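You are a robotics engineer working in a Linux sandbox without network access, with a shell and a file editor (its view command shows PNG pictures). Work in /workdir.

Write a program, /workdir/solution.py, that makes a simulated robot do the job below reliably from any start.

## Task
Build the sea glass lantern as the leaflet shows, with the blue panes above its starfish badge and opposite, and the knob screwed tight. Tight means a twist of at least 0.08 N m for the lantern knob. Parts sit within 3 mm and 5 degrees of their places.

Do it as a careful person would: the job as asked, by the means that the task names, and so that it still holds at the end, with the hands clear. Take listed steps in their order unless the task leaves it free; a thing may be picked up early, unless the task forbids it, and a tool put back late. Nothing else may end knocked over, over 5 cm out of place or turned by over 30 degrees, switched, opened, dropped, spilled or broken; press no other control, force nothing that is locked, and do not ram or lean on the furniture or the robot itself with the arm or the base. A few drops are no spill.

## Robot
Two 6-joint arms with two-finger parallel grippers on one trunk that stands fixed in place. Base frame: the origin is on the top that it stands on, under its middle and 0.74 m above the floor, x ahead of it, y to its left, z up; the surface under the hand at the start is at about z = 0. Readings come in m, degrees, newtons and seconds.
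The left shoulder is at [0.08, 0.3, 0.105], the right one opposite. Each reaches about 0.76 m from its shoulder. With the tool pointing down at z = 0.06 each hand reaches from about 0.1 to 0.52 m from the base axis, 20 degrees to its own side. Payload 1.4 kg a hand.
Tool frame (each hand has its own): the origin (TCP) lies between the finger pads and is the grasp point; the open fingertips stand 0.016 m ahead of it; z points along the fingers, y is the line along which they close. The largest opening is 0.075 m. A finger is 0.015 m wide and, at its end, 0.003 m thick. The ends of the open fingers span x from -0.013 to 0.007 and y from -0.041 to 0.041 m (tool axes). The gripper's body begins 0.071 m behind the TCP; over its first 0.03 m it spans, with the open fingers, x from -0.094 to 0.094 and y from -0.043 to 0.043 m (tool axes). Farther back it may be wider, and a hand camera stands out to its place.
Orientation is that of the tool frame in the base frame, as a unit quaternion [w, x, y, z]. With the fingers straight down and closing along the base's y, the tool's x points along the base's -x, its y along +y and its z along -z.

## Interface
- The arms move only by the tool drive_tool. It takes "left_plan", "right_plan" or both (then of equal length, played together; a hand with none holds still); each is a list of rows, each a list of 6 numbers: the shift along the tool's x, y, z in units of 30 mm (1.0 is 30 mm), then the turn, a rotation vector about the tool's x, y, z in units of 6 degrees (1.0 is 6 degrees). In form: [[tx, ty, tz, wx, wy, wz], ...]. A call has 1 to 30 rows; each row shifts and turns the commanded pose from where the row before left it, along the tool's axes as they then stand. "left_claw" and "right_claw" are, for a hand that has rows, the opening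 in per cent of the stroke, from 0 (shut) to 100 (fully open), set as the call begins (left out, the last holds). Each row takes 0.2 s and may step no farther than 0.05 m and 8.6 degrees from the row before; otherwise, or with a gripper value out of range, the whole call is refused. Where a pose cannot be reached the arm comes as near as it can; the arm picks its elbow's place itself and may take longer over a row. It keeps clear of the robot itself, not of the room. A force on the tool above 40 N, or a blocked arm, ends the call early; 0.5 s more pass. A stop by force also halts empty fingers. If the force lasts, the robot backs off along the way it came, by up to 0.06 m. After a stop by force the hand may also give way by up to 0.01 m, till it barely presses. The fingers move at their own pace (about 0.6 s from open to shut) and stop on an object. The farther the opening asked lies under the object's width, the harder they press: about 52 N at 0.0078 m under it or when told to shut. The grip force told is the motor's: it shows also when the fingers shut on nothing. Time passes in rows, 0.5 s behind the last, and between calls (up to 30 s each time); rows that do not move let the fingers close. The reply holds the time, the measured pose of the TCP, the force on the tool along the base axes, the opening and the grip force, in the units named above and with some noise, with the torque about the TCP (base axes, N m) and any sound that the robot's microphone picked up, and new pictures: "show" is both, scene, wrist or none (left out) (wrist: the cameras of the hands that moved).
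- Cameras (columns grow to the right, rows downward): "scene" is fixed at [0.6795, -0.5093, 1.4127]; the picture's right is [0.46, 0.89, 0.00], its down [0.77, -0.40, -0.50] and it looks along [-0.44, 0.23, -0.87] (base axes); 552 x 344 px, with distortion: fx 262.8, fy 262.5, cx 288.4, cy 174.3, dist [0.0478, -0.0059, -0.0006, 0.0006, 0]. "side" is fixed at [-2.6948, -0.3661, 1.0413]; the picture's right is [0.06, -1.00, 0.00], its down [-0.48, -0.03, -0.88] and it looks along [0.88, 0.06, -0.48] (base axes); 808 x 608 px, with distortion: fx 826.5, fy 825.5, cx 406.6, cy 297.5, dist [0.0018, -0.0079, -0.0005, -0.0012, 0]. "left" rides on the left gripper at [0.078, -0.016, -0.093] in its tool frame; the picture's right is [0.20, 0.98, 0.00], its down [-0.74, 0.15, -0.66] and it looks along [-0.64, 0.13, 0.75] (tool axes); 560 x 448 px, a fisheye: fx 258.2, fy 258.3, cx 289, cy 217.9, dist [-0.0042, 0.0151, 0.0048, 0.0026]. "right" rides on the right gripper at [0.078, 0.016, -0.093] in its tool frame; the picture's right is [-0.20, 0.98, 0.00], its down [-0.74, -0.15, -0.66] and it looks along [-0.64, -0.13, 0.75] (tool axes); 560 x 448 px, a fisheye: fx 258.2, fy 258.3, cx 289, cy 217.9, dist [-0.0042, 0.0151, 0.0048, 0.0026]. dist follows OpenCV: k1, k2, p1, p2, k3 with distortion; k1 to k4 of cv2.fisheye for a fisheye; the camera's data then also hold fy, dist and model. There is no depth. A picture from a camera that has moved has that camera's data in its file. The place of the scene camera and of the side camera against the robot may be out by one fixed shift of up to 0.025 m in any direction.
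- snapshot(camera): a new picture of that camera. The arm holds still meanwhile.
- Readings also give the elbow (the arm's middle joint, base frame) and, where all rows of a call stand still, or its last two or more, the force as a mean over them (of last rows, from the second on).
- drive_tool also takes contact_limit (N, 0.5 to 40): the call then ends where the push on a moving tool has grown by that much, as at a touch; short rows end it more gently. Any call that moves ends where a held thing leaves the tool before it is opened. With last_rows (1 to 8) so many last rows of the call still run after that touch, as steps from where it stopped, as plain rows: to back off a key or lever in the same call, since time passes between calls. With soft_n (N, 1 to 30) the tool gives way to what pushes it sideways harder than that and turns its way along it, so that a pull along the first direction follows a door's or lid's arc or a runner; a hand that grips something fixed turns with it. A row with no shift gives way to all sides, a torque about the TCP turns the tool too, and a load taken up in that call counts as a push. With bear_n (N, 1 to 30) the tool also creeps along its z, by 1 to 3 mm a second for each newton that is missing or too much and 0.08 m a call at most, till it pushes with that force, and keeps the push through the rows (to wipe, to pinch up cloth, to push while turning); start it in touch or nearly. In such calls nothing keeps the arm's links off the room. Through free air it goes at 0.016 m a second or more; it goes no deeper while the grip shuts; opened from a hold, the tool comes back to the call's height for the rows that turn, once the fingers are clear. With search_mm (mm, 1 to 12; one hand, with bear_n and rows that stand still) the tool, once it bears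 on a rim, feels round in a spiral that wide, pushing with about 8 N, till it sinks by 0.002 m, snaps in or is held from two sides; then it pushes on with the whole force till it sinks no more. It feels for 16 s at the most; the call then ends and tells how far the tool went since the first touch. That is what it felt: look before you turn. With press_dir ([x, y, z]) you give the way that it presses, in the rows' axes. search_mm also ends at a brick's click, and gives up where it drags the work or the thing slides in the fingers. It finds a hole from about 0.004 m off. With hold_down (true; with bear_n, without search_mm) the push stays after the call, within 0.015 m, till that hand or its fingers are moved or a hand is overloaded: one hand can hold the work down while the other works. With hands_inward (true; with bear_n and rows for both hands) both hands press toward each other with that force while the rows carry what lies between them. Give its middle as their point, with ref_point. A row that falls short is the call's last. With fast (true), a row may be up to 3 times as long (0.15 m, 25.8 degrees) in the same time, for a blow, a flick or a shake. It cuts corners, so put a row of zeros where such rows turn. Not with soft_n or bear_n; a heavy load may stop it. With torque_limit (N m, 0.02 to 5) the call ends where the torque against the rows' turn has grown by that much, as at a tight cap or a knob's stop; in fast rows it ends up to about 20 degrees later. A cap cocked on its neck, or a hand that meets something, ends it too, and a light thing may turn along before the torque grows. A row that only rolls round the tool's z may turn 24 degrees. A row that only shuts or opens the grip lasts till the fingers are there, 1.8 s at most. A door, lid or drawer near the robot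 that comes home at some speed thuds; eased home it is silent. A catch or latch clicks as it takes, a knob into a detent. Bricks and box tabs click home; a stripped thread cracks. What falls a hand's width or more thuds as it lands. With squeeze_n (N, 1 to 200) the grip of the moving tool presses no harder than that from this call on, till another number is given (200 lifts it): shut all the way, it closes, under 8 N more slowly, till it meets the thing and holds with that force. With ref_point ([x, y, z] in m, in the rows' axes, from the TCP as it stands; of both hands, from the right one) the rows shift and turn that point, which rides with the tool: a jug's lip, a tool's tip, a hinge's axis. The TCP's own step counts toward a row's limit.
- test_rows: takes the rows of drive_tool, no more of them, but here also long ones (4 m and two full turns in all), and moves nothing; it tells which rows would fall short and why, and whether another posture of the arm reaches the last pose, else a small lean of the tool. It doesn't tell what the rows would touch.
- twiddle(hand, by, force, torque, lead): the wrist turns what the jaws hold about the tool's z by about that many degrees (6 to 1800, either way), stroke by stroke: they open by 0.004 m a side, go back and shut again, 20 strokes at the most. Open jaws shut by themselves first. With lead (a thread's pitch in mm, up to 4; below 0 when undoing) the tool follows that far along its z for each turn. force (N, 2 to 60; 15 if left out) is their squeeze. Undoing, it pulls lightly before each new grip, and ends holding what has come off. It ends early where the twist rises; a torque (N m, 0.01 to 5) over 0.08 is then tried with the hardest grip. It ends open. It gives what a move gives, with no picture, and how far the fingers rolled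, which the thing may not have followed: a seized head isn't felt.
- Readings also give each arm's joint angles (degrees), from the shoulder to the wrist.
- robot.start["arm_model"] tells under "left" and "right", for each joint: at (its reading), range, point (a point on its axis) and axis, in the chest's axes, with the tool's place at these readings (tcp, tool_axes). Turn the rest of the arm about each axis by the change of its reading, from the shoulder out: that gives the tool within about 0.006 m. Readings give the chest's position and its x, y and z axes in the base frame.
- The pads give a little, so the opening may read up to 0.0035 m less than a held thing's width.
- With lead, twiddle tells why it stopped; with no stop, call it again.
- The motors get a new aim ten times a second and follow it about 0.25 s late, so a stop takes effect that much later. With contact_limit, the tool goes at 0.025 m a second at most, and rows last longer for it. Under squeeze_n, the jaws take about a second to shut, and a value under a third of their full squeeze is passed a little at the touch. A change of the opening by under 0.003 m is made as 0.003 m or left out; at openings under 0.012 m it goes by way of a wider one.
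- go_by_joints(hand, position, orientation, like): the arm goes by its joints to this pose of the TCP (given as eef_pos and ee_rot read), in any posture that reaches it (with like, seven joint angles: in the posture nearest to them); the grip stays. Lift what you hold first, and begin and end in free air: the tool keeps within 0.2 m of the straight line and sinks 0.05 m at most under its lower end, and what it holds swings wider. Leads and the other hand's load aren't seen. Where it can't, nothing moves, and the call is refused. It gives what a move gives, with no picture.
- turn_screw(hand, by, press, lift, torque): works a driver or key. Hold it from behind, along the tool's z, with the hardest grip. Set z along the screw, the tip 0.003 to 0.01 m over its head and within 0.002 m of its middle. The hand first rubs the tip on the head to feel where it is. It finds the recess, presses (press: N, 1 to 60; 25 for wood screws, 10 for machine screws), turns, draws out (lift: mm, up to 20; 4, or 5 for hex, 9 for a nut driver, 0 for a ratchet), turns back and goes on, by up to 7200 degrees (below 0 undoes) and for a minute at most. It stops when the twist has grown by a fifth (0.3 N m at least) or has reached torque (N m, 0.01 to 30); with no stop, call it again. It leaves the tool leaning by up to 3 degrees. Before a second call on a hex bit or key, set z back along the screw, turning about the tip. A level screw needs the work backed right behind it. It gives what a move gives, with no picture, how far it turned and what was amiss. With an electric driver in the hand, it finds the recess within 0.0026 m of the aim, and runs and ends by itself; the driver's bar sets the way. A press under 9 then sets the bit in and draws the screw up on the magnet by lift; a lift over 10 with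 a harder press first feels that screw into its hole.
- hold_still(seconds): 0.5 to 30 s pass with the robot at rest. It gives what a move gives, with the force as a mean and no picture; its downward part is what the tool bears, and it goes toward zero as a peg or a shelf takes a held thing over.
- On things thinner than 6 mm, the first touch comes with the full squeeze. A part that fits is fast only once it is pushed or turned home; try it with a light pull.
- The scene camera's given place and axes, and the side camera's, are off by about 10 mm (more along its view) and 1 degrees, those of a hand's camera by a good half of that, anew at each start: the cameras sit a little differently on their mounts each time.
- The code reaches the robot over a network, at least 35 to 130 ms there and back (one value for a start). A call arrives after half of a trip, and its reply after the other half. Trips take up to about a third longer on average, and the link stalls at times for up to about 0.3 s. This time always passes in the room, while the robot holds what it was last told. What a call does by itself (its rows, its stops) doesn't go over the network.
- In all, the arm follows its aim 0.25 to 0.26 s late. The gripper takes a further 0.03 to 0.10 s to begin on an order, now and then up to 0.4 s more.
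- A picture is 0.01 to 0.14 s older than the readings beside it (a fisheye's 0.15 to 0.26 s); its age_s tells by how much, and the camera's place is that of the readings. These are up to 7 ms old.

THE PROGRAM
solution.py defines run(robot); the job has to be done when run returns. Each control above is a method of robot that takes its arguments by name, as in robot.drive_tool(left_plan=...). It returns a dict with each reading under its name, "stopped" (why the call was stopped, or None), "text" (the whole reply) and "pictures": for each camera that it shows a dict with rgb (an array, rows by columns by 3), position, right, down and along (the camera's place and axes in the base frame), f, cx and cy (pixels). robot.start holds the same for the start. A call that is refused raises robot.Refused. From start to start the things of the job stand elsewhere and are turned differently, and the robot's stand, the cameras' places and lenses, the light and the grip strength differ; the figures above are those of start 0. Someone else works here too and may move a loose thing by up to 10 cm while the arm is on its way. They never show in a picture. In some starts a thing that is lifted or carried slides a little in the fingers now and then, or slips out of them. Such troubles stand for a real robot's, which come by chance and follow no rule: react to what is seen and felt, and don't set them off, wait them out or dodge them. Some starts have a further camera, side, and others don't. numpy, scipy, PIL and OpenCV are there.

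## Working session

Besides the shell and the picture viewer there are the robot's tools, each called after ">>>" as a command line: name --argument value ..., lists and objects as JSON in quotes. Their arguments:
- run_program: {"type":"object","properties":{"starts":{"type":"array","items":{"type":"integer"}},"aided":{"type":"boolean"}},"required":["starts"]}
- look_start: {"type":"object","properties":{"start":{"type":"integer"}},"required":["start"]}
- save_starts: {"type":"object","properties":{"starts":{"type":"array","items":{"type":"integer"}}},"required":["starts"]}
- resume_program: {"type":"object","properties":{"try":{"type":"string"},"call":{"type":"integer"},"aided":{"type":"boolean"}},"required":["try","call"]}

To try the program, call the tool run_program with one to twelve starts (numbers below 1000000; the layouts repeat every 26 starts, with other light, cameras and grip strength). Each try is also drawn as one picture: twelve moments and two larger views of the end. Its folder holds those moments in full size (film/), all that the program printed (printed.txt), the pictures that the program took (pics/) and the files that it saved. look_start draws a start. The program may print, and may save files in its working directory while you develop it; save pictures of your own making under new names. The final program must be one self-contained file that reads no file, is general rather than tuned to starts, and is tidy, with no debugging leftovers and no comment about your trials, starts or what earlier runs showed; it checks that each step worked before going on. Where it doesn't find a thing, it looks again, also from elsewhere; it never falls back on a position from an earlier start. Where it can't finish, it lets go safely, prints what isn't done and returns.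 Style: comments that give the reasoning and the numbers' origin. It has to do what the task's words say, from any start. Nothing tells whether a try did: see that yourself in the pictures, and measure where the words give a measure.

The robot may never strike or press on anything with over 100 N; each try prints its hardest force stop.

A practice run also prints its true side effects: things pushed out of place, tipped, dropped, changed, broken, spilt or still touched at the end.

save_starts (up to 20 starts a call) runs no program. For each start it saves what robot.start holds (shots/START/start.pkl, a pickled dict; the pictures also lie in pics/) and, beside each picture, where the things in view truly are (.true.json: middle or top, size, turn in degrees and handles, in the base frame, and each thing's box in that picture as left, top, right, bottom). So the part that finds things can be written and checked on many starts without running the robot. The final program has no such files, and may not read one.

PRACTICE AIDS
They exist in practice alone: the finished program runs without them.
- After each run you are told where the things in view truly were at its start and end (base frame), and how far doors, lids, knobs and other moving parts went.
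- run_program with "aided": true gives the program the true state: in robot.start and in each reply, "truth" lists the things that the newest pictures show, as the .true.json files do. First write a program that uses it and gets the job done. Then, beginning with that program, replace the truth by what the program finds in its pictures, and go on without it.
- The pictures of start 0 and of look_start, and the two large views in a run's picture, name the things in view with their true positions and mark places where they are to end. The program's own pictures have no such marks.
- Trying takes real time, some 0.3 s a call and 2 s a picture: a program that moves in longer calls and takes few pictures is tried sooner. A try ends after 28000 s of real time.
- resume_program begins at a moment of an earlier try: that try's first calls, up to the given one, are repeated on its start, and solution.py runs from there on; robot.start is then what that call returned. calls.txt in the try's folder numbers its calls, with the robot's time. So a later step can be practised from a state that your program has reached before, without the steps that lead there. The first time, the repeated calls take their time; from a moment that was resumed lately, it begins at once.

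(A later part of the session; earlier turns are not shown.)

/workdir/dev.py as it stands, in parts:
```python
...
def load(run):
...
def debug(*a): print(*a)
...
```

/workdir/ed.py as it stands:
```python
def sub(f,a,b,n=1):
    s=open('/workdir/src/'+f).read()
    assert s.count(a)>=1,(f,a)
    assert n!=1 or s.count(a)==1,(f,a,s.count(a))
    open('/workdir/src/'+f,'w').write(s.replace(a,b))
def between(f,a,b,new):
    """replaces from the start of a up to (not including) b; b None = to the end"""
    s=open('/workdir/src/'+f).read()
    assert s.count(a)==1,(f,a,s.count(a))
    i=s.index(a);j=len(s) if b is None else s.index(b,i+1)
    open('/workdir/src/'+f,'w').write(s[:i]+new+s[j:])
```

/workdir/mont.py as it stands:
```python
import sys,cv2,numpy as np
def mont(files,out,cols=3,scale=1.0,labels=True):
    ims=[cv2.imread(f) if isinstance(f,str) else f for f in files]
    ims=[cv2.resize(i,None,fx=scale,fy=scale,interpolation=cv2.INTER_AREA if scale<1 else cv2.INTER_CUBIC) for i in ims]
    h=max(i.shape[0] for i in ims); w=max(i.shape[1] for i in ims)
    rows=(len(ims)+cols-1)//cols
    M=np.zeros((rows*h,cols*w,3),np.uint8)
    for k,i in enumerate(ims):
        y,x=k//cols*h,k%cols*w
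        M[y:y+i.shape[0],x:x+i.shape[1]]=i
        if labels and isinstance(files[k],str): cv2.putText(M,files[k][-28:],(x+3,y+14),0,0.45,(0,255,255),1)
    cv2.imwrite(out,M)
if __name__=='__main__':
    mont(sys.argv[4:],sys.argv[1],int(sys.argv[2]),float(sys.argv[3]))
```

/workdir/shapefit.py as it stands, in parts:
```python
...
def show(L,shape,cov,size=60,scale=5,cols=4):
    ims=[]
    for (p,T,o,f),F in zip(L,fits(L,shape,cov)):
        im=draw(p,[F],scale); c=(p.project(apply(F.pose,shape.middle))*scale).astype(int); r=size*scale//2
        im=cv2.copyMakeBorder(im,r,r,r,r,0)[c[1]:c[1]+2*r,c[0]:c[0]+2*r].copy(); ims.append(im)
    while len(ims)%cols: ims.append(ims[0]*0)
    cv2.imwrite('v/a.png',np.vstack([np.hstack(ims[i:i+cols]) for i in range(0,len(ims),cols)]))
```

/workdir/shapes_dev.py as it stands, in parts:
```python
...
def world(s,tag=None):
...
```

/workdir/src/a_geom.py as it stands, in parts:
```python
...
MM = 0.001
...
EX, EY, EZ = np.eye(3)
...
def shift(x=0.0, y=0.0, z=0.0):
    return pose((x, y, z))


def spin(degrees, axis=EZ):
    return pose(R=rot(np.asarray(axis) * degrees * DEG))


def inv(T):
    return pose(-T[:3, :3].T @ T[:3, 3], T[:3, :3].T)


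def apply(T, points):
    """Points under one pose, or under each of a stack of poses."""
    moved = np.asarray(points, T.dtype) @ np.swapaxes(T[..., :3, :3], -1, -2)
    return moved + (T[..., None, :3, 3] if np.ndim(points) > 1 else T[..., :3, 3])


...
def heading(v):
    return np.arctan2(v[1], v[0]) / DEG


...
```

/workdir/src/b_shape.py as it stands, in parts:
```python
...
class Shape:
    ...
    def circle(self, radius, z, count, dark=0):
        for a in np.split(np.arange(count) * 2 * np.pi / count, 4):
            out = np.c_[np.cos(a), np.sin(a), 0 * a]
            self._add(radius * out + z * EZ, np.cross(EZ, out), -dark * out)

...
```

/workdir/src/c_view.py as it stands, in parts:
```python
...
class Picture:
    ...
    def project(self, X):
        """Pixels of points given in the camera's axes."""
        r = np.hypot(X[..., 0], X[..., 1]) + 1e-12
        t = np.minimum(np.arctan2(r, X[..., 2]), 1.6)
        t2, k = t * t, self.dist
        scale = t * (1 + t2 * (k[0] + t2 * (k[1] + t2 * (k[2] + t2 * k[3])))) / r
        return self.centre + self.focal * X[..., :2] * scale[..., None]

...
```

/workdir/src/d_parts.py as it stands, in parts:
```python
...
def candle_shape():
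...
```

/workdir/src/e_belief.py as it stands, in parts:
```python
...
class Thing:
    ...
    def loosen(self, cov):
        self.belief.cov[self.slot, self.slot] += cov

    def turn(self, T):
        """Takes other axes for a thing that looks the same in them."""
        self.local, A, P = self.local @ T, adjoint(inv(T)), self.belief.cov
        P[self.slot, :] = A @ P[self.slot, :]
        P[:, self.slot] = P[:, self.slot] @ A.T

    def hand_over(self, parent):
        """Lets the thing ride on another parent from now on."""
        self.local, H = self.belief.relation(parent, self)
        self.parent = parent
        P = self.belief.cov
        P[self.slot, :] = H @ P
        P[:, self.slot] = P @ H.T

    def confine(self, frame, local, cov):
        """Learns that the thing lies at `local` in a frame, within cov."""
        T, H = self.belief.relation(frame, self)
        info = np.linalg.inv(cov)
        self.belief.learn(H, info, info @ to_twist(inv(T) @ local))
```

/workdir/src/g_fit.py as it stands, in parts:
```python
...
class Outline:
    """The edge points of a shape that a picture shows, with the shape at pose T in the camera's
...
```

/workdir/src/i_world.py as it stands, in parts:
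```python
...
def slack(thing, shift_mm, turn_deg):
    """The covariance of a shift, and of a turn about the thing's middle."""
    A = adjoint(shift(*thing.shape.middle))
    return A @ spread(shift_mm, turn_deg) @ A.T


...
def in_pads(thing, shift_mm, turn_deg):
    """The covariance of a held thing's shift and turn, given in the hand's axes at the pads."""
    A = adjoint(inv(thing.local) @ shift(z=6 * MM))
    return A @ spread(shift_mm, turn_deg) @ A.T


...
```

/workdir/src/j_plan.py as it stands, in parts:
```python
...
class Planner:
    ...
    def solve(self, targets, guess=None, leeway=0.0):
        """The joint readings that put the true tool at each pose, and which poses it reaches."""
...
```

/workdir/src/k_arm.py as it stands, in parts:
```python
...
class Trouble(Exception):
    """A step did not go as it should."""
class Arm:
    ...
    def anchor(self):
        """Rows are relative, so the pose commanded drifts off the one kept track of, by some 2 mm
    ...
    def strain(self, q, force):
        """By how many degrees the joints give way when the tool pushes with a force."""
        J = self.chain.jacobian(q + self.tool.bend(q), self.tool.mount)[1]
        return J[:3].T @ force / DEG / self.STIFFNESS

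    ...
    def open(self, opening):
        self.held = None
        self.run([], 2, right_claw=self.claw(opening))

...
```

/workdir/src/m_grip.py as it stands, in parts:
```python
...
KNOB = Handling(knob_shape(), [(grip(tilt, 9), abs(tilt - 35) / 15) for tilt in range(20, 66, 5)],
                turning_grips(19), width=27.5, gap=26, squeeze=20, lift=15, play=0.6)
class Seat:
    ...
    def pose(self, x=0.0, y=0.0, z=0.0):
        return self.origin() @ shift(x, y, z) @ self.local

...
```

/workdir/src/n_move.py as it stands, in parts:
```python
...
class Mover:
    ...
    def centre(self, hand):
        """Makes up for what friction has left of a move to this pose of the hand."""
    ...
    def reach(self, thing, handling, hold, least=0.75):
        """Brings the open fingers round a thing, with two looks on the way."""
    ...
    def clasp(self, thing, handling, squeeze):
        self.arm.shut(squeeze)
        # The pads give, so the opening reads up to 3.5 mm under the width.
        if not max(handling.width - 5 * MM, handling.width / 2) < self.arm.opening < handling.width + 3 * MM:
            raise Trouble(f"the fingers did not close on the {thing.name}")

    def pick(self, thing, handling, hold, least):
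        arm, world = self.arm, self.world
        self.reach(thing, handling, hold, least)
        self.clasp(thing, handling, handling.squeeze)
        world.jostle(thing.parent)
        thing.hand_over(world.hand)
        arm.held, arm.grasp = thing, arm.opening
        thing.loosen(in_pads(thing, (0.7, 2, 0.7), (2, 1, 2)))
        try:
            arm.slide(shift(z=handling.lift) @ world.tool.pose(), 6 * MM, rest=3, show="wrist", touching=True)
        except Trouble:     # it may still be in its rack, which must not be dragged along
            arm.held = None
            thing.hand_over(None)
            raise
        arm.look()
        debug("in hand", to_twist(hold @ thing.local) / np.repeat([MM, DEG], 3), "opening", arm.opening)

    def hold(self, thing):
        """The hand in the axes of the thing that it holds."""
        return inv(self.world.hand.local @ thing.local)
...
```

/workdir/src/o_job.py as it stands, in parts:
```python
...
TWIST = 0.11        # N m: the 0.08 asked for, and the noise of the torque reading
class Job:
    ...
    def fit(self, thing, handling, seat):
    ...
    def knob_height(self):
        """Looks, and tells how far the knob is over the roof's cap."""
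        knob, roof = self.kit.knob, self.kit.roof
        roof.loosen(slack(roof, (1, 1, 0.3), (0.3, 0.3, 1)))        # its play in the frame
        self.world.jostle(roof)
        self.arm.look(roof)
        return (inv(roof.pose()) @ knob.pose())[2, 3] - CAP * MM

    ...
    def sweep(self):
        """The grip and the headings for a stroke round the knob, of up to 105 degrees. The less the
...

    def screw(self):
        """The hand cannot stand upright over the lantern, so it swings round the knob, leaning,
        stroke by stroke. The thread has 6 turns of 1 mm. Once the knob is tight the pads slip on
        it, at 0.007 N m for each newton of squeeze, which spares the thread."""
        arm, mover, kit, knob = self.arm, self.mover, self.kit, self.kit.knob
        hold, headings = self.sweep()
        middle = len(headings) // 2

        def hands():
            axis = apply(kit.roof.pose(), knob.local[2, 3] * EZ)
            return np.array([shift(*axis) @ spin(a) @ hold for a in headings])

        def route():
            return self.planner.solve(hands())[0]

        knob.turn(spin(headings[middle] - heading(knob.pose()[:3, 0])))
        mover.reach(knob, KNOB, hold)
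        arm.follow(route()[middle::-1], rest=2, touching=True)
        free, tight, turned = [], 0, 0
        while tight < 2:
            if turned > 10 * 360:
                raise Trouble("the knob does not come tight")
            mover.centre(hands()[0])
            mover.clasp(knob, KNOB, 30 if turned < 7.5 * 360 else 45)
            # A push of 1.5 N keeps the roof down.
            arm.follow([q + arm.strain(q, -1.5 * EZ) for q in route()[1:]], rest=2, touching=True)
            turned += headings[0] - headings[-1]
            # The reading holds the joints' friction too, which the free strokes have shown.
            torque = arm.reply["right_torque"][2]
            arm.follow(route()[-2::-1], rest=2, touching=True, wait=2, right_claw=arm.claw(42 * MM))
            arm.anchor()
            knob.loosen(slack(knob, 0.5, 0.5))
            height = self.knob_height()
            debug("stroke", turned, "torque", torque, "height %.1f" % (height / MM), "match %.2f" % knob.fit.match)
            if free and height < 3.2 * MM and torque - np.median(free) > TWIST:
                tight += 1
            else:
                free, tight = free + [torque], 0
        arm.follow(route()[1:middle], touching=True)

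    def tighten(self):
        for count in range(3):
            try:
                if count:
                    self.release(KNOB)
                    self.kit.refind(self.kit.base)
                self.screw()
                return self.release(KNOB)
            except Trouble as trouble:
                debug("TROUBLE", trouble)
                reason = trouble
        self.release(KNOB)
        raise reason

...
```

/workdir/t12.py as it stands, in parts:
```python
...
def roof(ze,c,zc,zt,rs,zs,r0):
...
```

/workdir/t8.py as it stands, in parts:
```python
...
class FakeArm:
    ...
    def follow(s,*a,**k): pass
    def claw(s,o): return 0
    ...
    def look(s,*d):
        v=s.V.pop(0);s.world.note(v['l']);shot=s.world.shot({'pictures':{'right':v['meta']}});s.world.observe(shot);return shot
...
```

```bash
cd /workdir && tail -40 runs/024_start105/log.txt | cut -c1-220; cat runs/024_start104/printed.txt | tail; ls runs/024_start104 | grep -v '^L' 
```

```text
  #397 t1021 rows 0 sync=1 F [ 0. -1. -0.] w 0.0/8 dq [-0.  -0.   0.  -0.1  0.1  0. ] 
  #398 t1022 rows 0 hold=1 F [ 0. -1. -0.] w 0.0/7 dq [-0.  -0.1  0.  -0.1  0.1  0. ] 
TROUBLE stopped in row 23 (right hand): the held thing left the tool; the commanded pose is now the measured one
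  #399 t1024 rows 2 right_c=71.3 F [-1. -1. -1.] w 53.9/0 dq [-0.1 -0.  -0.  -0.4  0.1  0. ] 
  #400 t1026 rows 7  F [-3. -3. -3.] w 53.9/0 dq [-0.1 -0.4  0.4 -0.6 -0.8 -0.7] 
  #401 t1027 rows 0 sync=1 F [-3. -2. -3.] w 53.9/0 dq [-0.1 -0.3  0.3 -0.5 -0.8 -0.7] 
  #402 t1030 rows 10  F [2. 1. 2.] w 53.9/0 dq [-0.2 -0.2  0.5 -0.2  0.5 -0.7] 
   L139  base 0.85 leafl 1.00(1.9) roof 0.83(1.6) frame 0.92 post 0.78 post 0.85 knob 0.94
  #403 t1030 rows 0 sync=1 F [ 0. -1. -1.] w 53.9/0 dq [-0.2 -0.2  0.5 -0.2  0.5 -0.7] 
  #404 t1034 rows 16  F [2. 1. 2.] w 53.9/0 dq [ 0.2  0.2 -0.2  0.5  0.8  0.7] 
   L140  base 0.82 leafl 0.84(1.4) roof 0.69 frame 0.99 board 0.87 board 0.97 post 1.00 post 0.91 knob 0.92
sweep 75 -30 30
  #405 t1036 rows 0 sync=1 F [3. 1. 2.] w 53.9/0 dq [ 0.2  0.2 -0.2  0.5  0.8  0.7] 
  #406 t1038 rows 7 right_c=71.3 F [-3. -1. -3.] w 53.9/0 dq [-0.  -0.4  0.6 -0.9 -0.3 -0.6] 
   L141  base 0.92(1.1) leafl 0.74 roof 0.93 board 0.76 board 1.00 post 0.90 post 0.97 knob 0.97
  #407 t1040 rows 5  F [-0. -0.  2.] w 53.9/0 dq [-0.1 -0.2  0.1  0.4  0.5  0.6] 
   L142  base 0.86(1.7) leafl 0.74 roof 0.90 board 0.74 board 1.00 post 0.92 post 0.80 knob 0.99
  #408 t1042 rows 6  F [-0. -0.  2.] w 53.9/0 dq [-0.2 -0.1 -0.1  0.4  0.3  0.3] 
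grip miss [-0.81  0.2  -1.08]
  #409 t1045 rows 14  F [-4.  0. -3.] w 53.9/0 dq [ 0.  -0.  -0.1 -0.4  0.7  0.7] 
grip miss [ 0.47 -0.72  0.16]
  #410 t1048 rows 6 right_c=0 squeeze=30 F [-3.  0. -0.] w 27.0/26 dq [-0.2  0.3 -0.3  0.1  0.3  0.2] 
  #411 t1054 rows 23  F [-1. -3. -1.] w 24.1/31 dq [-0.2 -0.1 -0.1 -1.9  0.3 -1.7] 
  #412 t1059 rows 25 right_c=56.0 F [-4.  0. -3.] w 42.1/0 dq [ 0.2 -0.1  0.2 -0.5  0.8  0.7] 
  #413 t1060 rows 0 sync=1 F [-5.  0. -4.] w 42.1/0 dq [ 0.2 -0.1  0.1 -0.5  0.8  0.6] 
  #414 t1061 rows 2  F [-4.  0. -3.] w 42.1/0 dq [ 0.2 -0.   0.1 -0.5  0.8  0.6] 
   L143  leafl 0.98(1.1) roof 0.84 board 0.94 board 1.00 post 0.95 knob 0.95
stroke 105 torque 0.28 height 1.9 match 0.95
grip miss [ 0.56 -1.    0.76]
  #415 t1064 rows 6 right_c=0 squeeze=30 F [-0.  1.  0.] w 27.0/26 dq [ 0.1  0.   0.  -0.4  0.6  0.6] 
  #416 t1068 rows 23  F [-0. -3.  0.] w 0.0/9 dq [ -2.1  -5.    6.3 -12.4  -7.7 -23.1] stopped in row 18 (right hand): the held thing left the tool; the commanded pose is now the measured one
  #417 t1069 rows 0 sync=1 F [3. 1. 2.] w 0.0/10 dq [-0.   0.1 -0.1 -0.3  0.7  0.6] 
  #418 t1071 rows 0 hold=1 F [3. 1. 2.] w 0.0/10 dq [-0.   0.1 -0.1 -0.3  0.7  0.6] 
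TROUBLE stopped in row 18 (right hand): the held thing left the tool; the commanded pose is now the measured one
  #419 t1072 rows 2 right_c=71.3 F [2. 1. 2.] w 53.2/0 dq [-0.   0.  -0.  -0.5  0.5  0.5] 
  #420 t1074 rows 7  F [ 0. -1. -2.] w 53.2/0 dq [ 0.  -0.1  0.6 -0.8 -0.7 -0.6] 
GAVE UP stopped in row 18 (right hand): the held thing left the tool; the commanded pose is now the measured one
  #421 t1075 rows 0 sync=1 F [-1. -2. -4.] w 53.2/0 dq [-0.1 -0.1  0.4 -0.6 -0.7 -0.6] 
  #422 t1078 rows 12  F [ 2. -0.  1.] w 53.2/0 dq [ 0.   0.3 -0.3 -0.3  0.4  0.5] 
   L144  base 0.82(2.1) leafl 1.00(1.1) roof 0.79(2.4) frame 0.93 board 0.90 board 0.91(1.2) post 0.83 post 0.81 post 0.81 knob 0.98
calls.txt
ck_1.pkl
ck_10.pkl
ck_11.pkl
ck_12.pkl
ck_13.pkl
ck_2.pkl
ck_3.pkl
ck_4.pkl
ck_5.pkl
ck_6.pkl
ck_7.pkl
ck_8.pkl
ck_9.pkl
film
film.png
log.txt
pics
printed.txt
solution.py
state.txt
trail.txt
wide.txt
```

```bash
cd /workdir && cat > /tmp/e1.py <<'EOF'
from ed import *
between('o_job.py','    def screw(self):','    def tighten(self):','''    def screw(self):
        """The hand cannot stand upright over the lantern, so it swings round the knob, leaning,
        stroke by stroke. The thread has 6 turns of 1 mm. Once the knob is tight the pads slip on
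        it, at 0.007 N m for each newton of squeeze, which spares the thread. They would soon walk
        off it, so the twist is read every 35 degrees."""
        arm, mover, base, knob = self.arm, self.mover, self.kit.base, self.kit.knob
        hold, headings = self.sweep()
        legs = np.array_split(np.arange(1, len(headings)), (len(headings) + 5) // 7)

        def hands():
            """Swinging round the base's axis draws the loose roof toward the middle."""
            axis = apply(base.pose(), (inv(base.pose()) @ knob.pose())[2, 3] * EZ)
            return np.array([shift(*axis) @ spin(a) @ hold for a in headings])

        middle = len(headings) // 2
        knob.turn(spin(headings[middle] - heading(knob.pose()[:3, 0])))
        mover.reach(knob, KNOB, hold)
        arm.follow(self.planner.solve(hands())[0][middle::-1], rest=2, touching=True)
        # The reading holds the joints' friction too, some 0.07 N m, which free strokes show.
        free, tight, turned, height = [[0.07] for _ in legs], 0, 0, self.knob_height()
        while tight < 2:
            if turned > 10 * 360:
                raise Trouble("the knob does not come tight")
            mover.centre(hands()[0])
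            mover.clasp(knob, KNOB, 30 if turned < 7.5 * 360 else 45)
            route = self.planner.solve(hands())[0]
            for leg, readings in zip(legs, free):
                # A push of 1.5 N keeps the roof down.
                arm.follow([q + arm.strain(q, -1.5 * EZ) for q in route[leg]], rest=2, touching=True)
                turned += 5 * len(leg)
                torque = arm.reply["right_torque"][2]
                debug("leg", leg[0], "torque", torque, "over %.2f" % (torque - np.median(readings)))
                if height < 3.5 * MM and torque - np.median(readings) > TWIST:
                    tight += 1
                    break
                tight = 0
                readings.append(torque)
            arm.follow(route[leg[-1] - 1::-1], rest=2, touching=True, wait=2, right_claw=arm.claw(42 * MM))
            arm.anchor()
            knob.loosen(slack(knob, 0.5, 0.5))
            height = self.knob_height()
            debug("stroke", turned, "torque", torque, "height %.1f" % (height / MM), "match %.2f" % knob.fit.match, "roof", self.kit.roof.local[:2, 3] / MM)
        arm.follow(route[1:middle], touching=True)

''')
sub('n_move.py','''            thing.hand_over(None)
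            raise
        arm.look()
''','''            thing.hand_over(None)
            raise
        # Once free, it lies midway between the pads, and flat faces lie flush with them.
        askew = 0.3 if thing.shape.period else 50
        thing.confine(world.hand, inv(hold), in_pads(thing, (50, 0.2, 50), (askew, 50, askew)))
        arm.look()
''')
EOF
python /tmp/e1.py; cat src/d_parts.py; cat src/g_fit.py
```

```text
# ----------------------------------------------------------------------------------------------
# The kit's parts and the hand, in mm as measured in close pictures. Each part's origin is the
# middle of its underside.
# ----------------------------------------------------------------------------------------------

STROKE = 75 * MM    # the fingers' largest opening
PITCH = 48          # of the posts, from the lantern's middle
DECK = 32           # the base's top
CAP = 51            # the top of the roof's cap, on which the knob comes to sit
BOARD = 8           # the boards' thickness
SLOTS = (-84, -28, 28, 84)
POST_RACKS = [((75, 114), (-104, 104), 24)]
PANE_RACKS = [((-105, -45), (y - 6, y + 6), 22) for y in SLOTS]
POST_SEATS = [shift(96 * MM, y * MM, BOARD * MM) for y in SLOTS]
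PANE_SEATS = [shift(-74.5 * MM, y * MM, BOARD * MM) for y in SLOTS]


def base_shape():
    s = Shape("slate")
    s.block((-75, 75), (-75, 75), (0, 13))
    s.paint = "pale"
    s.block((-68, 68), (-68, 68), (13, DECK))
    s.paint = "brass"
    s.tube(26, 28.7, (DECK, 38))
    s.square(75, 13, 20)
    s.square(75, 0, 10)
    s.square(68, DECK, 24)
    s.square(68, 13, 14, dark=-1)
    for x, y in CORNERS:
        s.square(9.15, DECK, 4, (x * PITCH, y * PITCH), dark=1)
    s.circle(26, 38, 24)
    s.circle(28.7, 38, 24)
    s.circle(26, DECK, 24, dark=-1)
    s.circle(28.7, DECK, 24, dark=1)
    return s.finish()


def board_shape(racks, load=None, seats=()):
    s = Shape("wood", 360, rough=4)
    s.block((-130, 130), (-120, 120), (0, BOARD))
    s.rectangle((-130, 130), (-120, 120), BOARD)
    s.rectangle((-130, 130), (-120, 120), 0)
    for x, y, top in racks:
        s.block(x, y, (BOARD, top))
        s.rectangle(x, y, top)
    for seat in seats:
        s.include(load, seat)
    return s.finish()


def post_shape():
    s = Shape("cream", 90, (0, 90))
    s.block((-9, 9), (-9, 9), (0, 112.4))
    s.drum((4, 112.4), (4, 116), (1.5, 122.5))
    s.uprights(9, (0, 112.4), 16)
    for k in range(4):
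        out, side = rot(EZ * k * np.pi / 2)[:, :2].T
        s.edge(9 * out - 9 * side, 9 * out + 9 * side, 4)
        s.edge(9 * out - 2.2 * side + 18.4 * EZ, 9 * out + 2.2 * side + 18.4 * EZ, 2, dark=EZ)
        for e in (-1, 1):
            groove = 9 * out + 2.2 * e * side
            s.edge(groove + 18 * EZ, groove + 104 * EZ, 12, dark=-e * side)
            s.edge(9 * out + 4 * e * side + 112.4 * EZ, 9 * (out + e * side) + 112.4 * EZ, 2)
    s.mantle((4, 112.4), (4, 117), 3)
    return s.finish()


def pane_shape(colour):
    s = Shape(colour, 180, (0, 90))
    s.block((-42.5, 42.5), (-2, 2), (0, 94))
    for y in (-2, 2):
        for z in (0, 94):
            s.edge((-42.5, y, z), (42.5, y, z), 14)
        for x in (-42.5, 42.5):
            s.edge((x, y, 0), (x, y, 94), 14)
    # The hand's camera sees a held pane edge on, and then only its corners tell where it ends.
    for x, z in ((-42.5, 0), (42.5, 0), (-42.5, 94), (42.5, 94)):
        s.edge((x, -2, z), (x, 2, z), 3)
    return s.finish()


def frame_shape():
    s = Shape()
    for e in (-1, 1):
        s.block((-60, 60), (36 * e, 60 * e), (0, 10))
        s.block((36 * e, 60 * e), (-36, 36), (0, 10))
    for z in (0, 10):
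        s.square(60, z, 18)
        s.square(36, z, 12)
    s.uprights(60, (0, 10), 2)
    for x, y in CORNERS:
        s.square(4.6, 10, 2, (x * PITCH, y * PITCH), dark=1)
    return s.finish()


def roof_shape():
    s = Shape("teal")
    s.solid([(x * r, y * r, z) for x, y in CORNERS for r, z in ((64, 8), (64, 11), (19.1, 31.6))])
    s.block((-35, 35), (-35, 35), (0, 8))
    s.block((-17.9, 17.9), (-17.9, 17.9), (31.6, CAP))
    s.paint = "brass"
    s.drum((2.7, CAP), (2.7, 59.5), (1.5, 61))
    s.square(64, 11, 20)
    s.square(17.9, CAP, 8)
    s.square(17.9, 31.6, 8)
    s.uprights(17.9, (31.6, CAP), 4)
    for x, y in CORNERS:
        s.edge((64 * x, 64 * y, 11), (19.1 * x, 19.1 * y, 31.6), 10)
    s.mantle((2.7, CAP), (2.7, 59.5), 4)
    s.shoulder(1.5, 61, 12)
    return s.finish()


def holder_shape():
    s = Shape("brass", 0, (0, 90, 180))
    s.tube(20.3, 25, (0, 22))
    s.drum((25, 0), (25, 3))
    s.circle(25, 22, 40)
    s.circle(20.3, 22, 32)
    s.circle(25, 0, 32)
    s.circle(20.3, 3, 24)
    s.mantle((25, 0), (25, 22), 6)
    return s.finish()


def candle_shape():
    s = Shape("cream", 0, (0, 90))
    s.drum((19, 0), (19, 41))
    s.paint = "flame"
    s.drum((2, 41), (4, 48), (1, 58))
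    s.circle(19, 41, 32)
    s.circle(19, 0, 32)
    s.mantle((19, 0), (19, 41), 10)
    return s.finish()


def knob_shape():
    s = Shape("brass", 0, (0, 92, 146, 180))
    collar, body = [(10.85, 0), (10.85, 9.85)], [(13.75, 12), (13.75, 25.4), (5.9, 30.55)]
    s.drum(*collar)
    s.paint = "pale"
    s.drum((11, 9.85), *body)
    s.circle(*collar[0], 32)
    s.circle(11, 9.85, 32, dark=-1)
    for rim in body:
        s.shoulder(*rim, 28)
    s.mantle(*collar, 4)
    s.mantle(*body[:2], 5)
    s.mantle(*body[1:], 3)
    return s.finish()


def leaflet_shape(w=210, d=150, h=265):
    """The sheet leans back from its lower edge, on a stand."""
    s = Shape("pale", 360, rough=25)
    s.solid([(x, y, z) for x in (-w, w) for y, z in ((0, 0), (d, h), (193, 0))])
    s.edge((-w, 0, 0), (w, 0, 0), 30)
    s.edge((-w, d, h), (w, d, h), 20)
    for x in (-w, w):
        s.edge((x, 0, 0), (x, d, h), 24)
    return s.finish()


@lru_cache(None)
def hand_shape(opening):
    """Fingers and gripper body in the tool's axes; the opening in mm."""
    s = Shape()
    for side in (-1, 1):
        def at(x, y, z):
            return x, side * (y + opening / 2), z
        tip, kink, knee = at(6.6, 2.85, 15.8), at(6.6, 7.63, -11.2), at(6.6, 23.07, -48.3)
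        front, root = at(6.6, -0.73, 15.8), at(6.6, 3.9, -60)
        back, heel = at(-3.75, -0.73, 15.8), at(-48.7, 2.4, -32)
        waist = [kink, at(6.6, 0.9, -11.2), at(-29.1, 1, -11.2)]
        s.solid([tip, front, back, at(-3.75, 2.85, 15.8)] + waist)
        s.solid(waist + [knee, heel, root, at(6.6, 23, -63), at(-48.7, 20, -63), at(-48.7, 4, -63)])
        s.solid([heel] + [at(x, y, z) for x in (-48.7, -100) for y in (4, 20) for z in (-45, -63)])
        s.edge(tip, kink, 8, dark=-side * EY)
        s.edge(kink, knee, 12, dark=-side * EY)
        s.edge(tip, front, 2, dark=-EZ)
        s.edge(back, heel, 12, dark=EX)
        s.edge(front, root, 14)
    s.block((-100, 7), (-47, 47), (-90, -62))
    s.block((-71, -17), (-27, 27), (-190, -90))
    return s.finish()


# ----------------------------------------------------------------------------------------------
# Fitting a shape's edges to a picture.
# ----------------------------------------------------------------------------------------------

class Outline:
    """The edge points of a shape that a picture shows, with the shape at pose T in the camera's
    axes and `others` (shape, pose) standing in the way."""

    def __init__(self, picture, shape, T, others):
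        eye = inv(T)[:3, 3]
        points, tangents, dark, line = shape.edges(eye)
        X = apply(T, points)
        keep = np.flatnonzero(picture.at(picture.valid, picture.project(X)))
        keep = keep[shape.shows(eye, points[keep], line[keep])]
        for other, place in others:
            if len(keep):
                back = inv(place)
                keep = keep[~other.hides(back[:3, 3], apply(back, X[keep]), 0.4 * MM)]
        pixels = picture.project(X[keep])
        # Pixels per metre along each of the shape's axes.
        slope = np.stack([picture.project(X[keep] + 1e-6 * T[:3, k]) - pixels
                          for k in range(3)], 2) / 1e-6
        along = (slope @ tangents[keep, :, None])[..., 0]
        scale = picture.focal[0] / np.linalg.norm(X[keep], axis=1)
        sideways = np.linalg.norm(along, axis=1) > 0.3 * scale      # not seen end on
        keep, slope, along = keep[sideways], slope[sideways], unit(along[sideways])
        self.points, self.tangents, self.line = points[keep], tangents[keep], line[keep]
        self.pixels, self.normals = pixels[sideways], np.c_[-along[:, 1], along[:, 0]]
        across = (self.normals[:, None] @ slope)[:, 0]
        self.dark = np.sign((across * dark[keep]).sum(1))
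        self.slope = np.c_[across, np.cross(self.points, across)]     # pixels per twist
        # The points of one edge share their errors, so a long edge counts as a few points.
        self.weight = (3 / np.maximum(np.bincount(self.line)[self.line], 3)) ** 0.7
        # Two edges side by side blur into one, which lies at neither's place.
        apart = self.pixels[:, None] - self.pixels
        self.crowded = ((self.line[:, None] != self.line)
                        & (np.abs(self.normals @ self.normals.T) > 0.95)
                        & (np.abs(apart @ self.normals[..., None])[..., 0] < 3)
                        & (np.abs(apart @ along[..., None])[..., 0] < 7)).any(1)
        self.blur = np.hypot(np.where(self.crowded, 1.1, 0.5), 0.2 * MM * scale[sideways])


def align(A, peaks, strength, weight, blur, starts, rounds):
    """Finds the step u, a priori normal with unit spread, that brings the edge points (moved by
    A @ u pixels) onto peaks. All starts are drawn toward their nearest peaks, each round with
    less added blur and fewer starts left."""
    u = starts
    for extra, count in rounds:
        width = np.hypot(blur, extra).astype(np.float32)
        miss = (peaks - (u @ A.T).astype(np.float32)[..., None]) / width[:, None]
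        like = strength * np.exp(-0.5 * np.minimum(miss * miss, 50))
        score = np.log(1 + like.max(2) / 0.1) @ weight - 0.5 * (u * u).sum(1)
        best = np.argsort(-score)[:count]
        like = like[best]
        total = like.sum(2) + 1e-12
        aim = (like * peaks).sum(2) / total
        w = weight * total / (total + 0.1) * np.minimum(total * 3, 1) / width ** 2
        info = (A.T * w[:, None]) @ A
        pull = (w * aim) @ A
        u = np.linalg.solve(info + np.eye(6), pull[..., None])[..., 0]
    return u[0], score[best[0]], w[0], aim[0], total[0]


class Fit:
    """The pose near `expected` (covariance cov) at which the shape's edges match the picture.
    match: the share of edge points found; score: the evidence for this pose."""

    def __init__(self, picture, shape, expected, cov, others):
        values, vectors = np.linalg.eigh(cov)
        root = vectors * np.sqrt(np.maximum(values, 0))
        random = np.random.default_rng(0)
        self.shape, self.pose = shape, expected
        self.match = self.score = self.seen = 0.0
        u, share, last = np.zeros(6), 1.0, False
        while True:
            outline = Outline(picture, shape, self.pose, others)
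            if len(outline.pixels) < 6:
                return
            A = outline.slope @ root
            doubt = share * np.percentile(np.linalg.norm(A, axis=1), 80)        # pixels
            peaks, strength = picture.peaks(outline.pixels, outline.normals, outline.dark,
                                            int(np.clip(3 * doubt + 2, 4, 30)))
            starts = u + share * 1.3 * random.normal(size=(int(min(100 * doubt, 700)) + 1, 6))
            starts[0] = u
            rounds = [(doubt / 2, 40), (doubt / 3, 30), (doubt / 5, 15), (doubt / 8, 8),
                      (doubt / 16, 3), (doubt / 16, 1)]
            u, score, w, aim, found = align(A, peaks + (A @ u).astype(np.float32)[:, None], strength,
                                            outline.weight, outline.blur, starts, rounds)
            self.pose = expected @ from_twist(root @ u)
            if last:
                break
            last = doubt < 4
            share *= 0 if last else 0.3
        self.outline, self.step, self.score = outline, root @ u, score
        self.misses = np.where(found > 0.02, aim - A @ u, np.nan)
        self.seen = outline.weight.sum()
        self.match = np.minimum(found * 3, 1) @ outline.weight / self.seen
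        self.info = (outline.slope.T * w) @ outline.slope
        self.pull = (w * aim) @ outline.slope

    def teach(self, belief, gain):
        """Passes the fit on, allowing for faults of the shape, the lens and the linear model."""
        floor = spread(0.12 * self.shape.rough + 0.03 * np.linalg.norm(self.step[:3]) / MM,
                       0.08 * self.shape.rough + 0.03 * np.linalg.norm(self.step[3:]) / DEG)
        soften = np.linalg.inv(np.eye(6) + self.info @ floor)
        belief.learn(gain, soften @ self.info, soften @ self.pull)
```

```bash
cd /workdir && grep -n -B22 -A12 'TROUBLE it does not' runs/024_start114/log.txt | cut -c1-200 | head -60; cat zoom.py; grep candle runs/024_start114/wide.txt | head -30
```

```text
157-ST nudge 21 [-0.8 -0.6 21.2] [ 0.2  0.6 -0.2] sd [0.3 0.3 0.9]
158-  #49 t131 rows 4  F [ 1.  0. -0.] w 36.9/16 dq [-0.   0.1 -0.1  0.   0.  -0.1] 
159-ST nudge 21 [ 0.5  0.9 20.3] [0.5 0.6 0.1] sd [0.4 0.3 0.9]
160-  #50 t132 rows 4  F [-1. -0. -1.] w 36.9/16 dq [-0.   0.1 -0.1 -0.1  0.  -0.1] 
161-ST nudge 21 [-0.3 -0.1 21. ] [ 0.4  0.6 -0.1] sd [0.4 0.4 1. ]
162-  #51 t134 rows 5  F [-2. -0. -0.] w 36.9/16 dq [-0.1 -0.1  0.1 -0.2 -0.  -0.1] 
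163-ST nudge 17 [ 0.1  0.4 17.4] [ 0.9  0.7 -0. ] sd [0.4 0.4 1. ]
164-  #52 t136 rows 6  F [-2. -0.  0.] w 36.9/16 dq [-0.  -0.  -0.  -0.1  0.  -0.1] 
165-ST nudge 13 [ 0.2 -0.2 13.2] [1.6 0.8 0. ] sd [0.4 0.4 1. ]
166-  #53 t138 rows 7  F [4. 0. 2.] w 36.9/16 dq [-0.1  0.2 -0.1  0.6  0.3  0.1] 
167-   L23  base 0.94 leafl 0.94(3.0) roof 0.91(1.5) board 0.84 board 0.85 post 0.94 post 0.95 holde 0.87 candl 0.86
168-ST down -1 [-0.4  1.  -0.6] [ 0.4 -0.5 -0.4] sd [0.3 0.2 0.8]
169-  #54 t139 rows 2 right_c=85.3 F [-0.  0. -0.] w 63.9/0 dq [-0.1  0.2 -0.2  0.7  0.4  0.1] 
170-  #55 t141 rows 7  F [-5. -0. -2.] w 63.9/0 dq [ 0.1 -0.3  0.2 -0.3  0.2  0.5] 
171-   L24  base 0.96 leafl 1.00(2.2) roof 0.94(1.5) board 0.79 board 0.84 post 0.97 holde 0.88 candl 0.94(3.7) knob 0.56
172-ST left [ 1.6  1.3 -3.1] [ 1.  -2.7  0. ] sd [1.4 1.1 1.2]
173-  #56 t142 rows 0 sync=1 F [-4. -0. -3.] w 63.9/0 dq [ 0.1 -0.3  0.2 -0.3  0.2  0.5] 
174-  #57 t149 rows 30  F [ 1.  0. -1.] w 63.9/0 dq [-0.   0.4 -0.4  0.1 -0.5  0.9] 
175-   L25  base 0.98 leafl 1.00(2.2) frame 0.99(1.4) board 0.56 pane 0.65 pane 1.00 pane 0.85 pane 0.88 holde 0.90 candl 0.95(1.3)
176-  #58 t150 rows 0 sync=1 F [-0. -1. -1.] w 63.9/0 dq [-0.   0.4 -0.4  0.1 -0.5  0.9] 
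177-  #59 t155 rows 25  F [-2. -1. -1.] w 63.9/0 dq [ 0.  -0.1  0.1  0.2 -0.4 -0.6] 
178-   L26  base 0.96(1.4) leafl 1.00 roof 0.93 board 1.00 board 0.84 post 0.51 post 0.85 post 0.84 holde 0.79 candl 0.95(1.0) knob 0.68
179:TROUBLE it does not sit in its place
180-  #60 t156 rows 2 right_c=85.3 F [-2. -1. -1.] w 63.9/0 dq [ 0.  -0.2  0.1  0.2 -0.4 -0.6] 
181-  #61 t158 rows 7  F [-4. -3. -3.] w 63.9/0 dq [-0.1 -0.6  0.9 -0.9 -0.5 -0.7] 
182-  #62 t159 rows 0 sync=1 F [-4. -2. -3.] w 63.9/0 dq [-0.  -0.4  0.5 -0.8 -0.5 -0.6] 
183-  #63 t163 rows 14  F [3. 2. 3.] w 63.9/0 dq [ 0.2  0.2 -0.1  0.4  0.6  0.8] 
184-   L27  base 0.97 leafl 0.95(1.7) roof 0.80 frame 0.96(1.2) board 0.71 pane 0.64 pane 0.91 pane 0.89 pane 0.94 board 0.94 post 0.87 post 0.85 post 0.94 holde 0.86 candl 0.92
185-  #64 t164 rows 0 sync=1 F [4. 2. 3.] w 63.9/0 dq [ 0.1  0.2 -0.   0.4  0.6  0.7] 
186-  #65 t167 rows 14  F [ 0. -0.  0.] w 63.9/0 dq [-0.  -0.  -0.1 -0.2 -0.3 -0.5] 
187-   L28  base 0.97 leafl 1.00 roof 0.89(1.2) board 0.84 post 0.77 post 0.84 post 0.76 holde 0.76 candl 0.99 knob 0.71
188-  #66 t168 rows 0 sync=1 F [-0. -0.  1.] w 63.9/0 dq [-0.  -0.  -0.1 -0.2 -0.3 -0.5] 
189-  #67 t171 rows 14  F [3. 1. 1.] w 63.9/0 dq [ 0.1  0.2 -0.1 -0.3  0.4 -0.4] 
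190-   L29  base 0.95 roof 0.95 frame 1.00 board 0.83 pane 0.47 board 0.82 post 0.91 post 0.94 post 0.91 post 0.89 holde 0.88 candl 0.99 knob 0.68
191-  #68 t172 rows 0 sync=1 F [4. 1. 2.] w 63.9/0 dq [ 0.1  0.2 -0.1 -0.3  0.4 -0.4] 
"""zoom.py run name half scale k..: crops of looks round a thing -> v/m.png"""
from dev import *
run,name,half,scale=sys.argv[1],sys.argv[2],int(sys.argv[3]),float(sys.argv[4]);ims=[]
for k in map(int,sys.argv[5:]):
    d=pickle.load(open(f'runs/{run}/L{k:03d}.pkl','rb'));pic=Picture(d['data'])
    B=[T for n,T in d['things'] if n=='base'][0]
    T=min([T for n,T in d['things'] if n.endswith(name)],key=lambda T:np.linalg.norm((T-B)[:2,3]))
    up={'base':.07,'post':.06,'pane':.05}.get(name,.02)
    p=(2*pic.project(apply(inv(d['camera'])@T,[[0,0,up]]))[0]).astype(int)
    im=cv2.copyMakeBorder(cv2.imread(f'runs/{run}/L{k:03d}.jpg'),*[half]*4,0)
    x,y=np.clip(p,0,(1119,895));im=im[y:y+2*half,x:x+2*half].copy();cv2.putText(im,str(k),(3,14),0,.5,(0,255,255));ims.append(im)
mont(ims,'v/m.png',min(len(ims),3 if len(ims)!=4 else 2),scale)
16 candle free 1 seen 16 match 0.97 1.00 score 30.9 34.5 [ 0.8 -0.2 -2.2  0.7 -1.4 -0. ] 
17 candle free 1 seen 25 match 0.98 0.97 score 49.4 50.7 [-0.4 -0.7 -2.  -4.2  1.7  0. ] 
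18 candle free 1 seen 16 match 0.95 0.98 score 30.8 43.8 [-0.2  0.4 -0.9  0.7  0.7  0. ] TAKEN
19 candle free 1 seen 25 match 0.97 0.98 score 49.1 50.9 [-0.   0.1 -0.1  0.3  0.1  0. ] 
20 candle held 1 seen 29 match 0.91 0.92 score 52.6 54.4 [ 0.1 -0.  -0.1 -0.  -0.1 -0. ] 
21 candle held 1 seen 29 match 0.88 0.91 score 49.8 51.1 [ 0.  -0.  -0.5  0.1  0.5 -0. ] 
22 candle held 1 seen 29 match 0.88 0.90 score 52.9 53.2 [ 0.  -0.  -0.3  0.   0.5  0. ] 
23 candle held 1 seen 21 match 0.86 0.87 score 36.8 37.4 [-0.4  0.   0.1  0.1  0.7 -0. ] 
24 candle free 1 seen 16 match 0.86 0.94 score 26.3 44.0 [-1.8  0.4 -2.8  0.3  2.9 -0. ] TAKEN
25 candle free 1 seen 16 match 0.95 0.96 score 29.6 32.8 [ 2.2 -1.1  0.5 -1.6 -3.2  1. ] 
26 candle free 1 seen 24 match 0.95 0.99 score 43.4 48.2 [ 1.7  0.8  0.   1.  -1.5 -2.2] 
29 candle free 1 seen 22 match 0.99 1.00 score 42.8 37.7 [ 1.1 -0.3 -0.2  0.2 -1.4 -0.2] 
30 candle free 1 seen 24 match 0.96 0.97 score 47.0 49.7 [ 0.7 -0.3 -0.  -0.9 -1.  -0.5] 
37 candle free 1 seen 24 match 0.98 0.99 score 47.3 47.8 [ 0.5  0.4 -0.8  0.4  0.  -0.2] 
38 candle free 1 seen 24 match 0.91 0.99 score 45.3 49.3 [ 1.  -0.9 -0.1 -1.4 -1.9  0.2] 
44 candle free 1 seen 24 match 0.97 0.99 score 46.8 47.8 [ 0.3  0.5 -0.6  0.6  0.3 -0.3] 
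45 candle free 1 seen 24 match 0.93 0.98 score 46.3 49.3 [ 0.8 -0.9 -0.4 -1.6 -1.5  0.2] 
48 candle free 1 seen 25 match 0.98 0.97 score 50.0 49.1 [ 0.4 -0.4 -0.3 -1.  -0.4  0.2] 
49 candle free 1 seen 24 match 0.92 0.96 score 41.3 44.9 [ 0.7  0.7 -0.1  1.2 -0.1 -0.4] 
56 candle free 1 seen 25 match 0.98 0.97 score 50.0 49.4 [ 0.5 -0.5 -0.5 -1.2 -0.7  0.3] 
57 candle free 1 seen 24 match 0.93 0.91 score 41.8 43.7 [ 0.4  0.6  0.1  1.  -0.  -0.5] 
63 candle free 1 seen 16 match 0.64 0.64 score 17.7 18.3 [-0.3  0.2  0.2  0.3  0.5  0.1] 
63 candle free 6 seen 16 match 0.64 0.66 score 17.7 19.3 [ 0.3  1.6 -0.3  2.4 -0.4  0.1] 
64 candle free 1 seen 24 match 0.43 0.92 score 18.5 37.7 [-3.7  0.7 -3.8 -2.7 -6.8  0.3] TAKEN
67 candle free 1 seen 16 match 0.43 1.00 score 13.4 32.4 [-4.6 -3.4  5.1 -3.7  1.2  0. ] TAKEN
68 candle free 1 seen 24 match 0.97 0.96 score 44.3 46.6 [ 0.4 -0.2 -0.9  0.2  0.3 -0. ] 
75 candle free 1 seen 24 match 0.93 0.98 score 45.4 48.6 [-0.2 -0.9 -0.5 -2.1  0.4  0. ] 
76 candle free 1 seen 25 match 0.94 0.96 score 47.8 46.4 [-1.   0.5 -1.4  0.7  2.   0. ] 
82 candle free 1 seen 24 match 0.98 0.98 score 47.7 48.2 [ 0.1  0.1 -0.1  0.  -0.1 -0. ] 
83 candle free 1 seen 24 match 0.93 0.99 score 45.4 48.2 [ 0.4  0.2 -0.6  0.9 -0.4 -0.1] 
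```

```bash
cd /workdir && cat > /tmp/c1.py <<'EOF'
from dev import *
ims=[]
for run,k in [('024_start114',24),('024_start114',26),('024_start114',28),('024_start114',29),('024_start114',21),('024_start114',17)]:
    d=pickle.load(open(f'runs/{run}/L{k:03d}.pkl','rb'));pic=Picture(d['data'])
    th=dict(d['things'])
    T=th['base']@shift(z=35*MM) if k>23 else th['candle']
    Tc=inv(d['camera'])@T
    o=Outline(pic,candle_shape(),Tc,[])
    S=6
    im=cv2.resize(pic.rgb[...,::-1].astype('u1'),None,fx=S,fy=S,interpolation=cv2.INTER_CUBIC)
    for p in o.pixels: cv2.circle(im,tuple(((p+0.5)*S*16-8).astype(int)),16,(0,0,255),-1,cv2.LINE_AA,4)
    p=(S*pic.project(apply(Tc,[[0,0,.03]]))[0]).astype(int)
    h=int(S*258*0.042/np.linalg.norm(apply(Tc,[0,0,.03])))
    im=cv2.copyMakeBorder(im,*[h]*4,0)
    ims.append(cv2.resize(im[p[1]:p[1]+2*h,p[0]:p[0]+2*h],(480,480)))
mont(ims,'v/m.png',3,1)
EOF
python /tmp/c1.py 2>&1 || (cp /tmp/c1.py c1.py && python c1.py)
```

```text
(no output)
```

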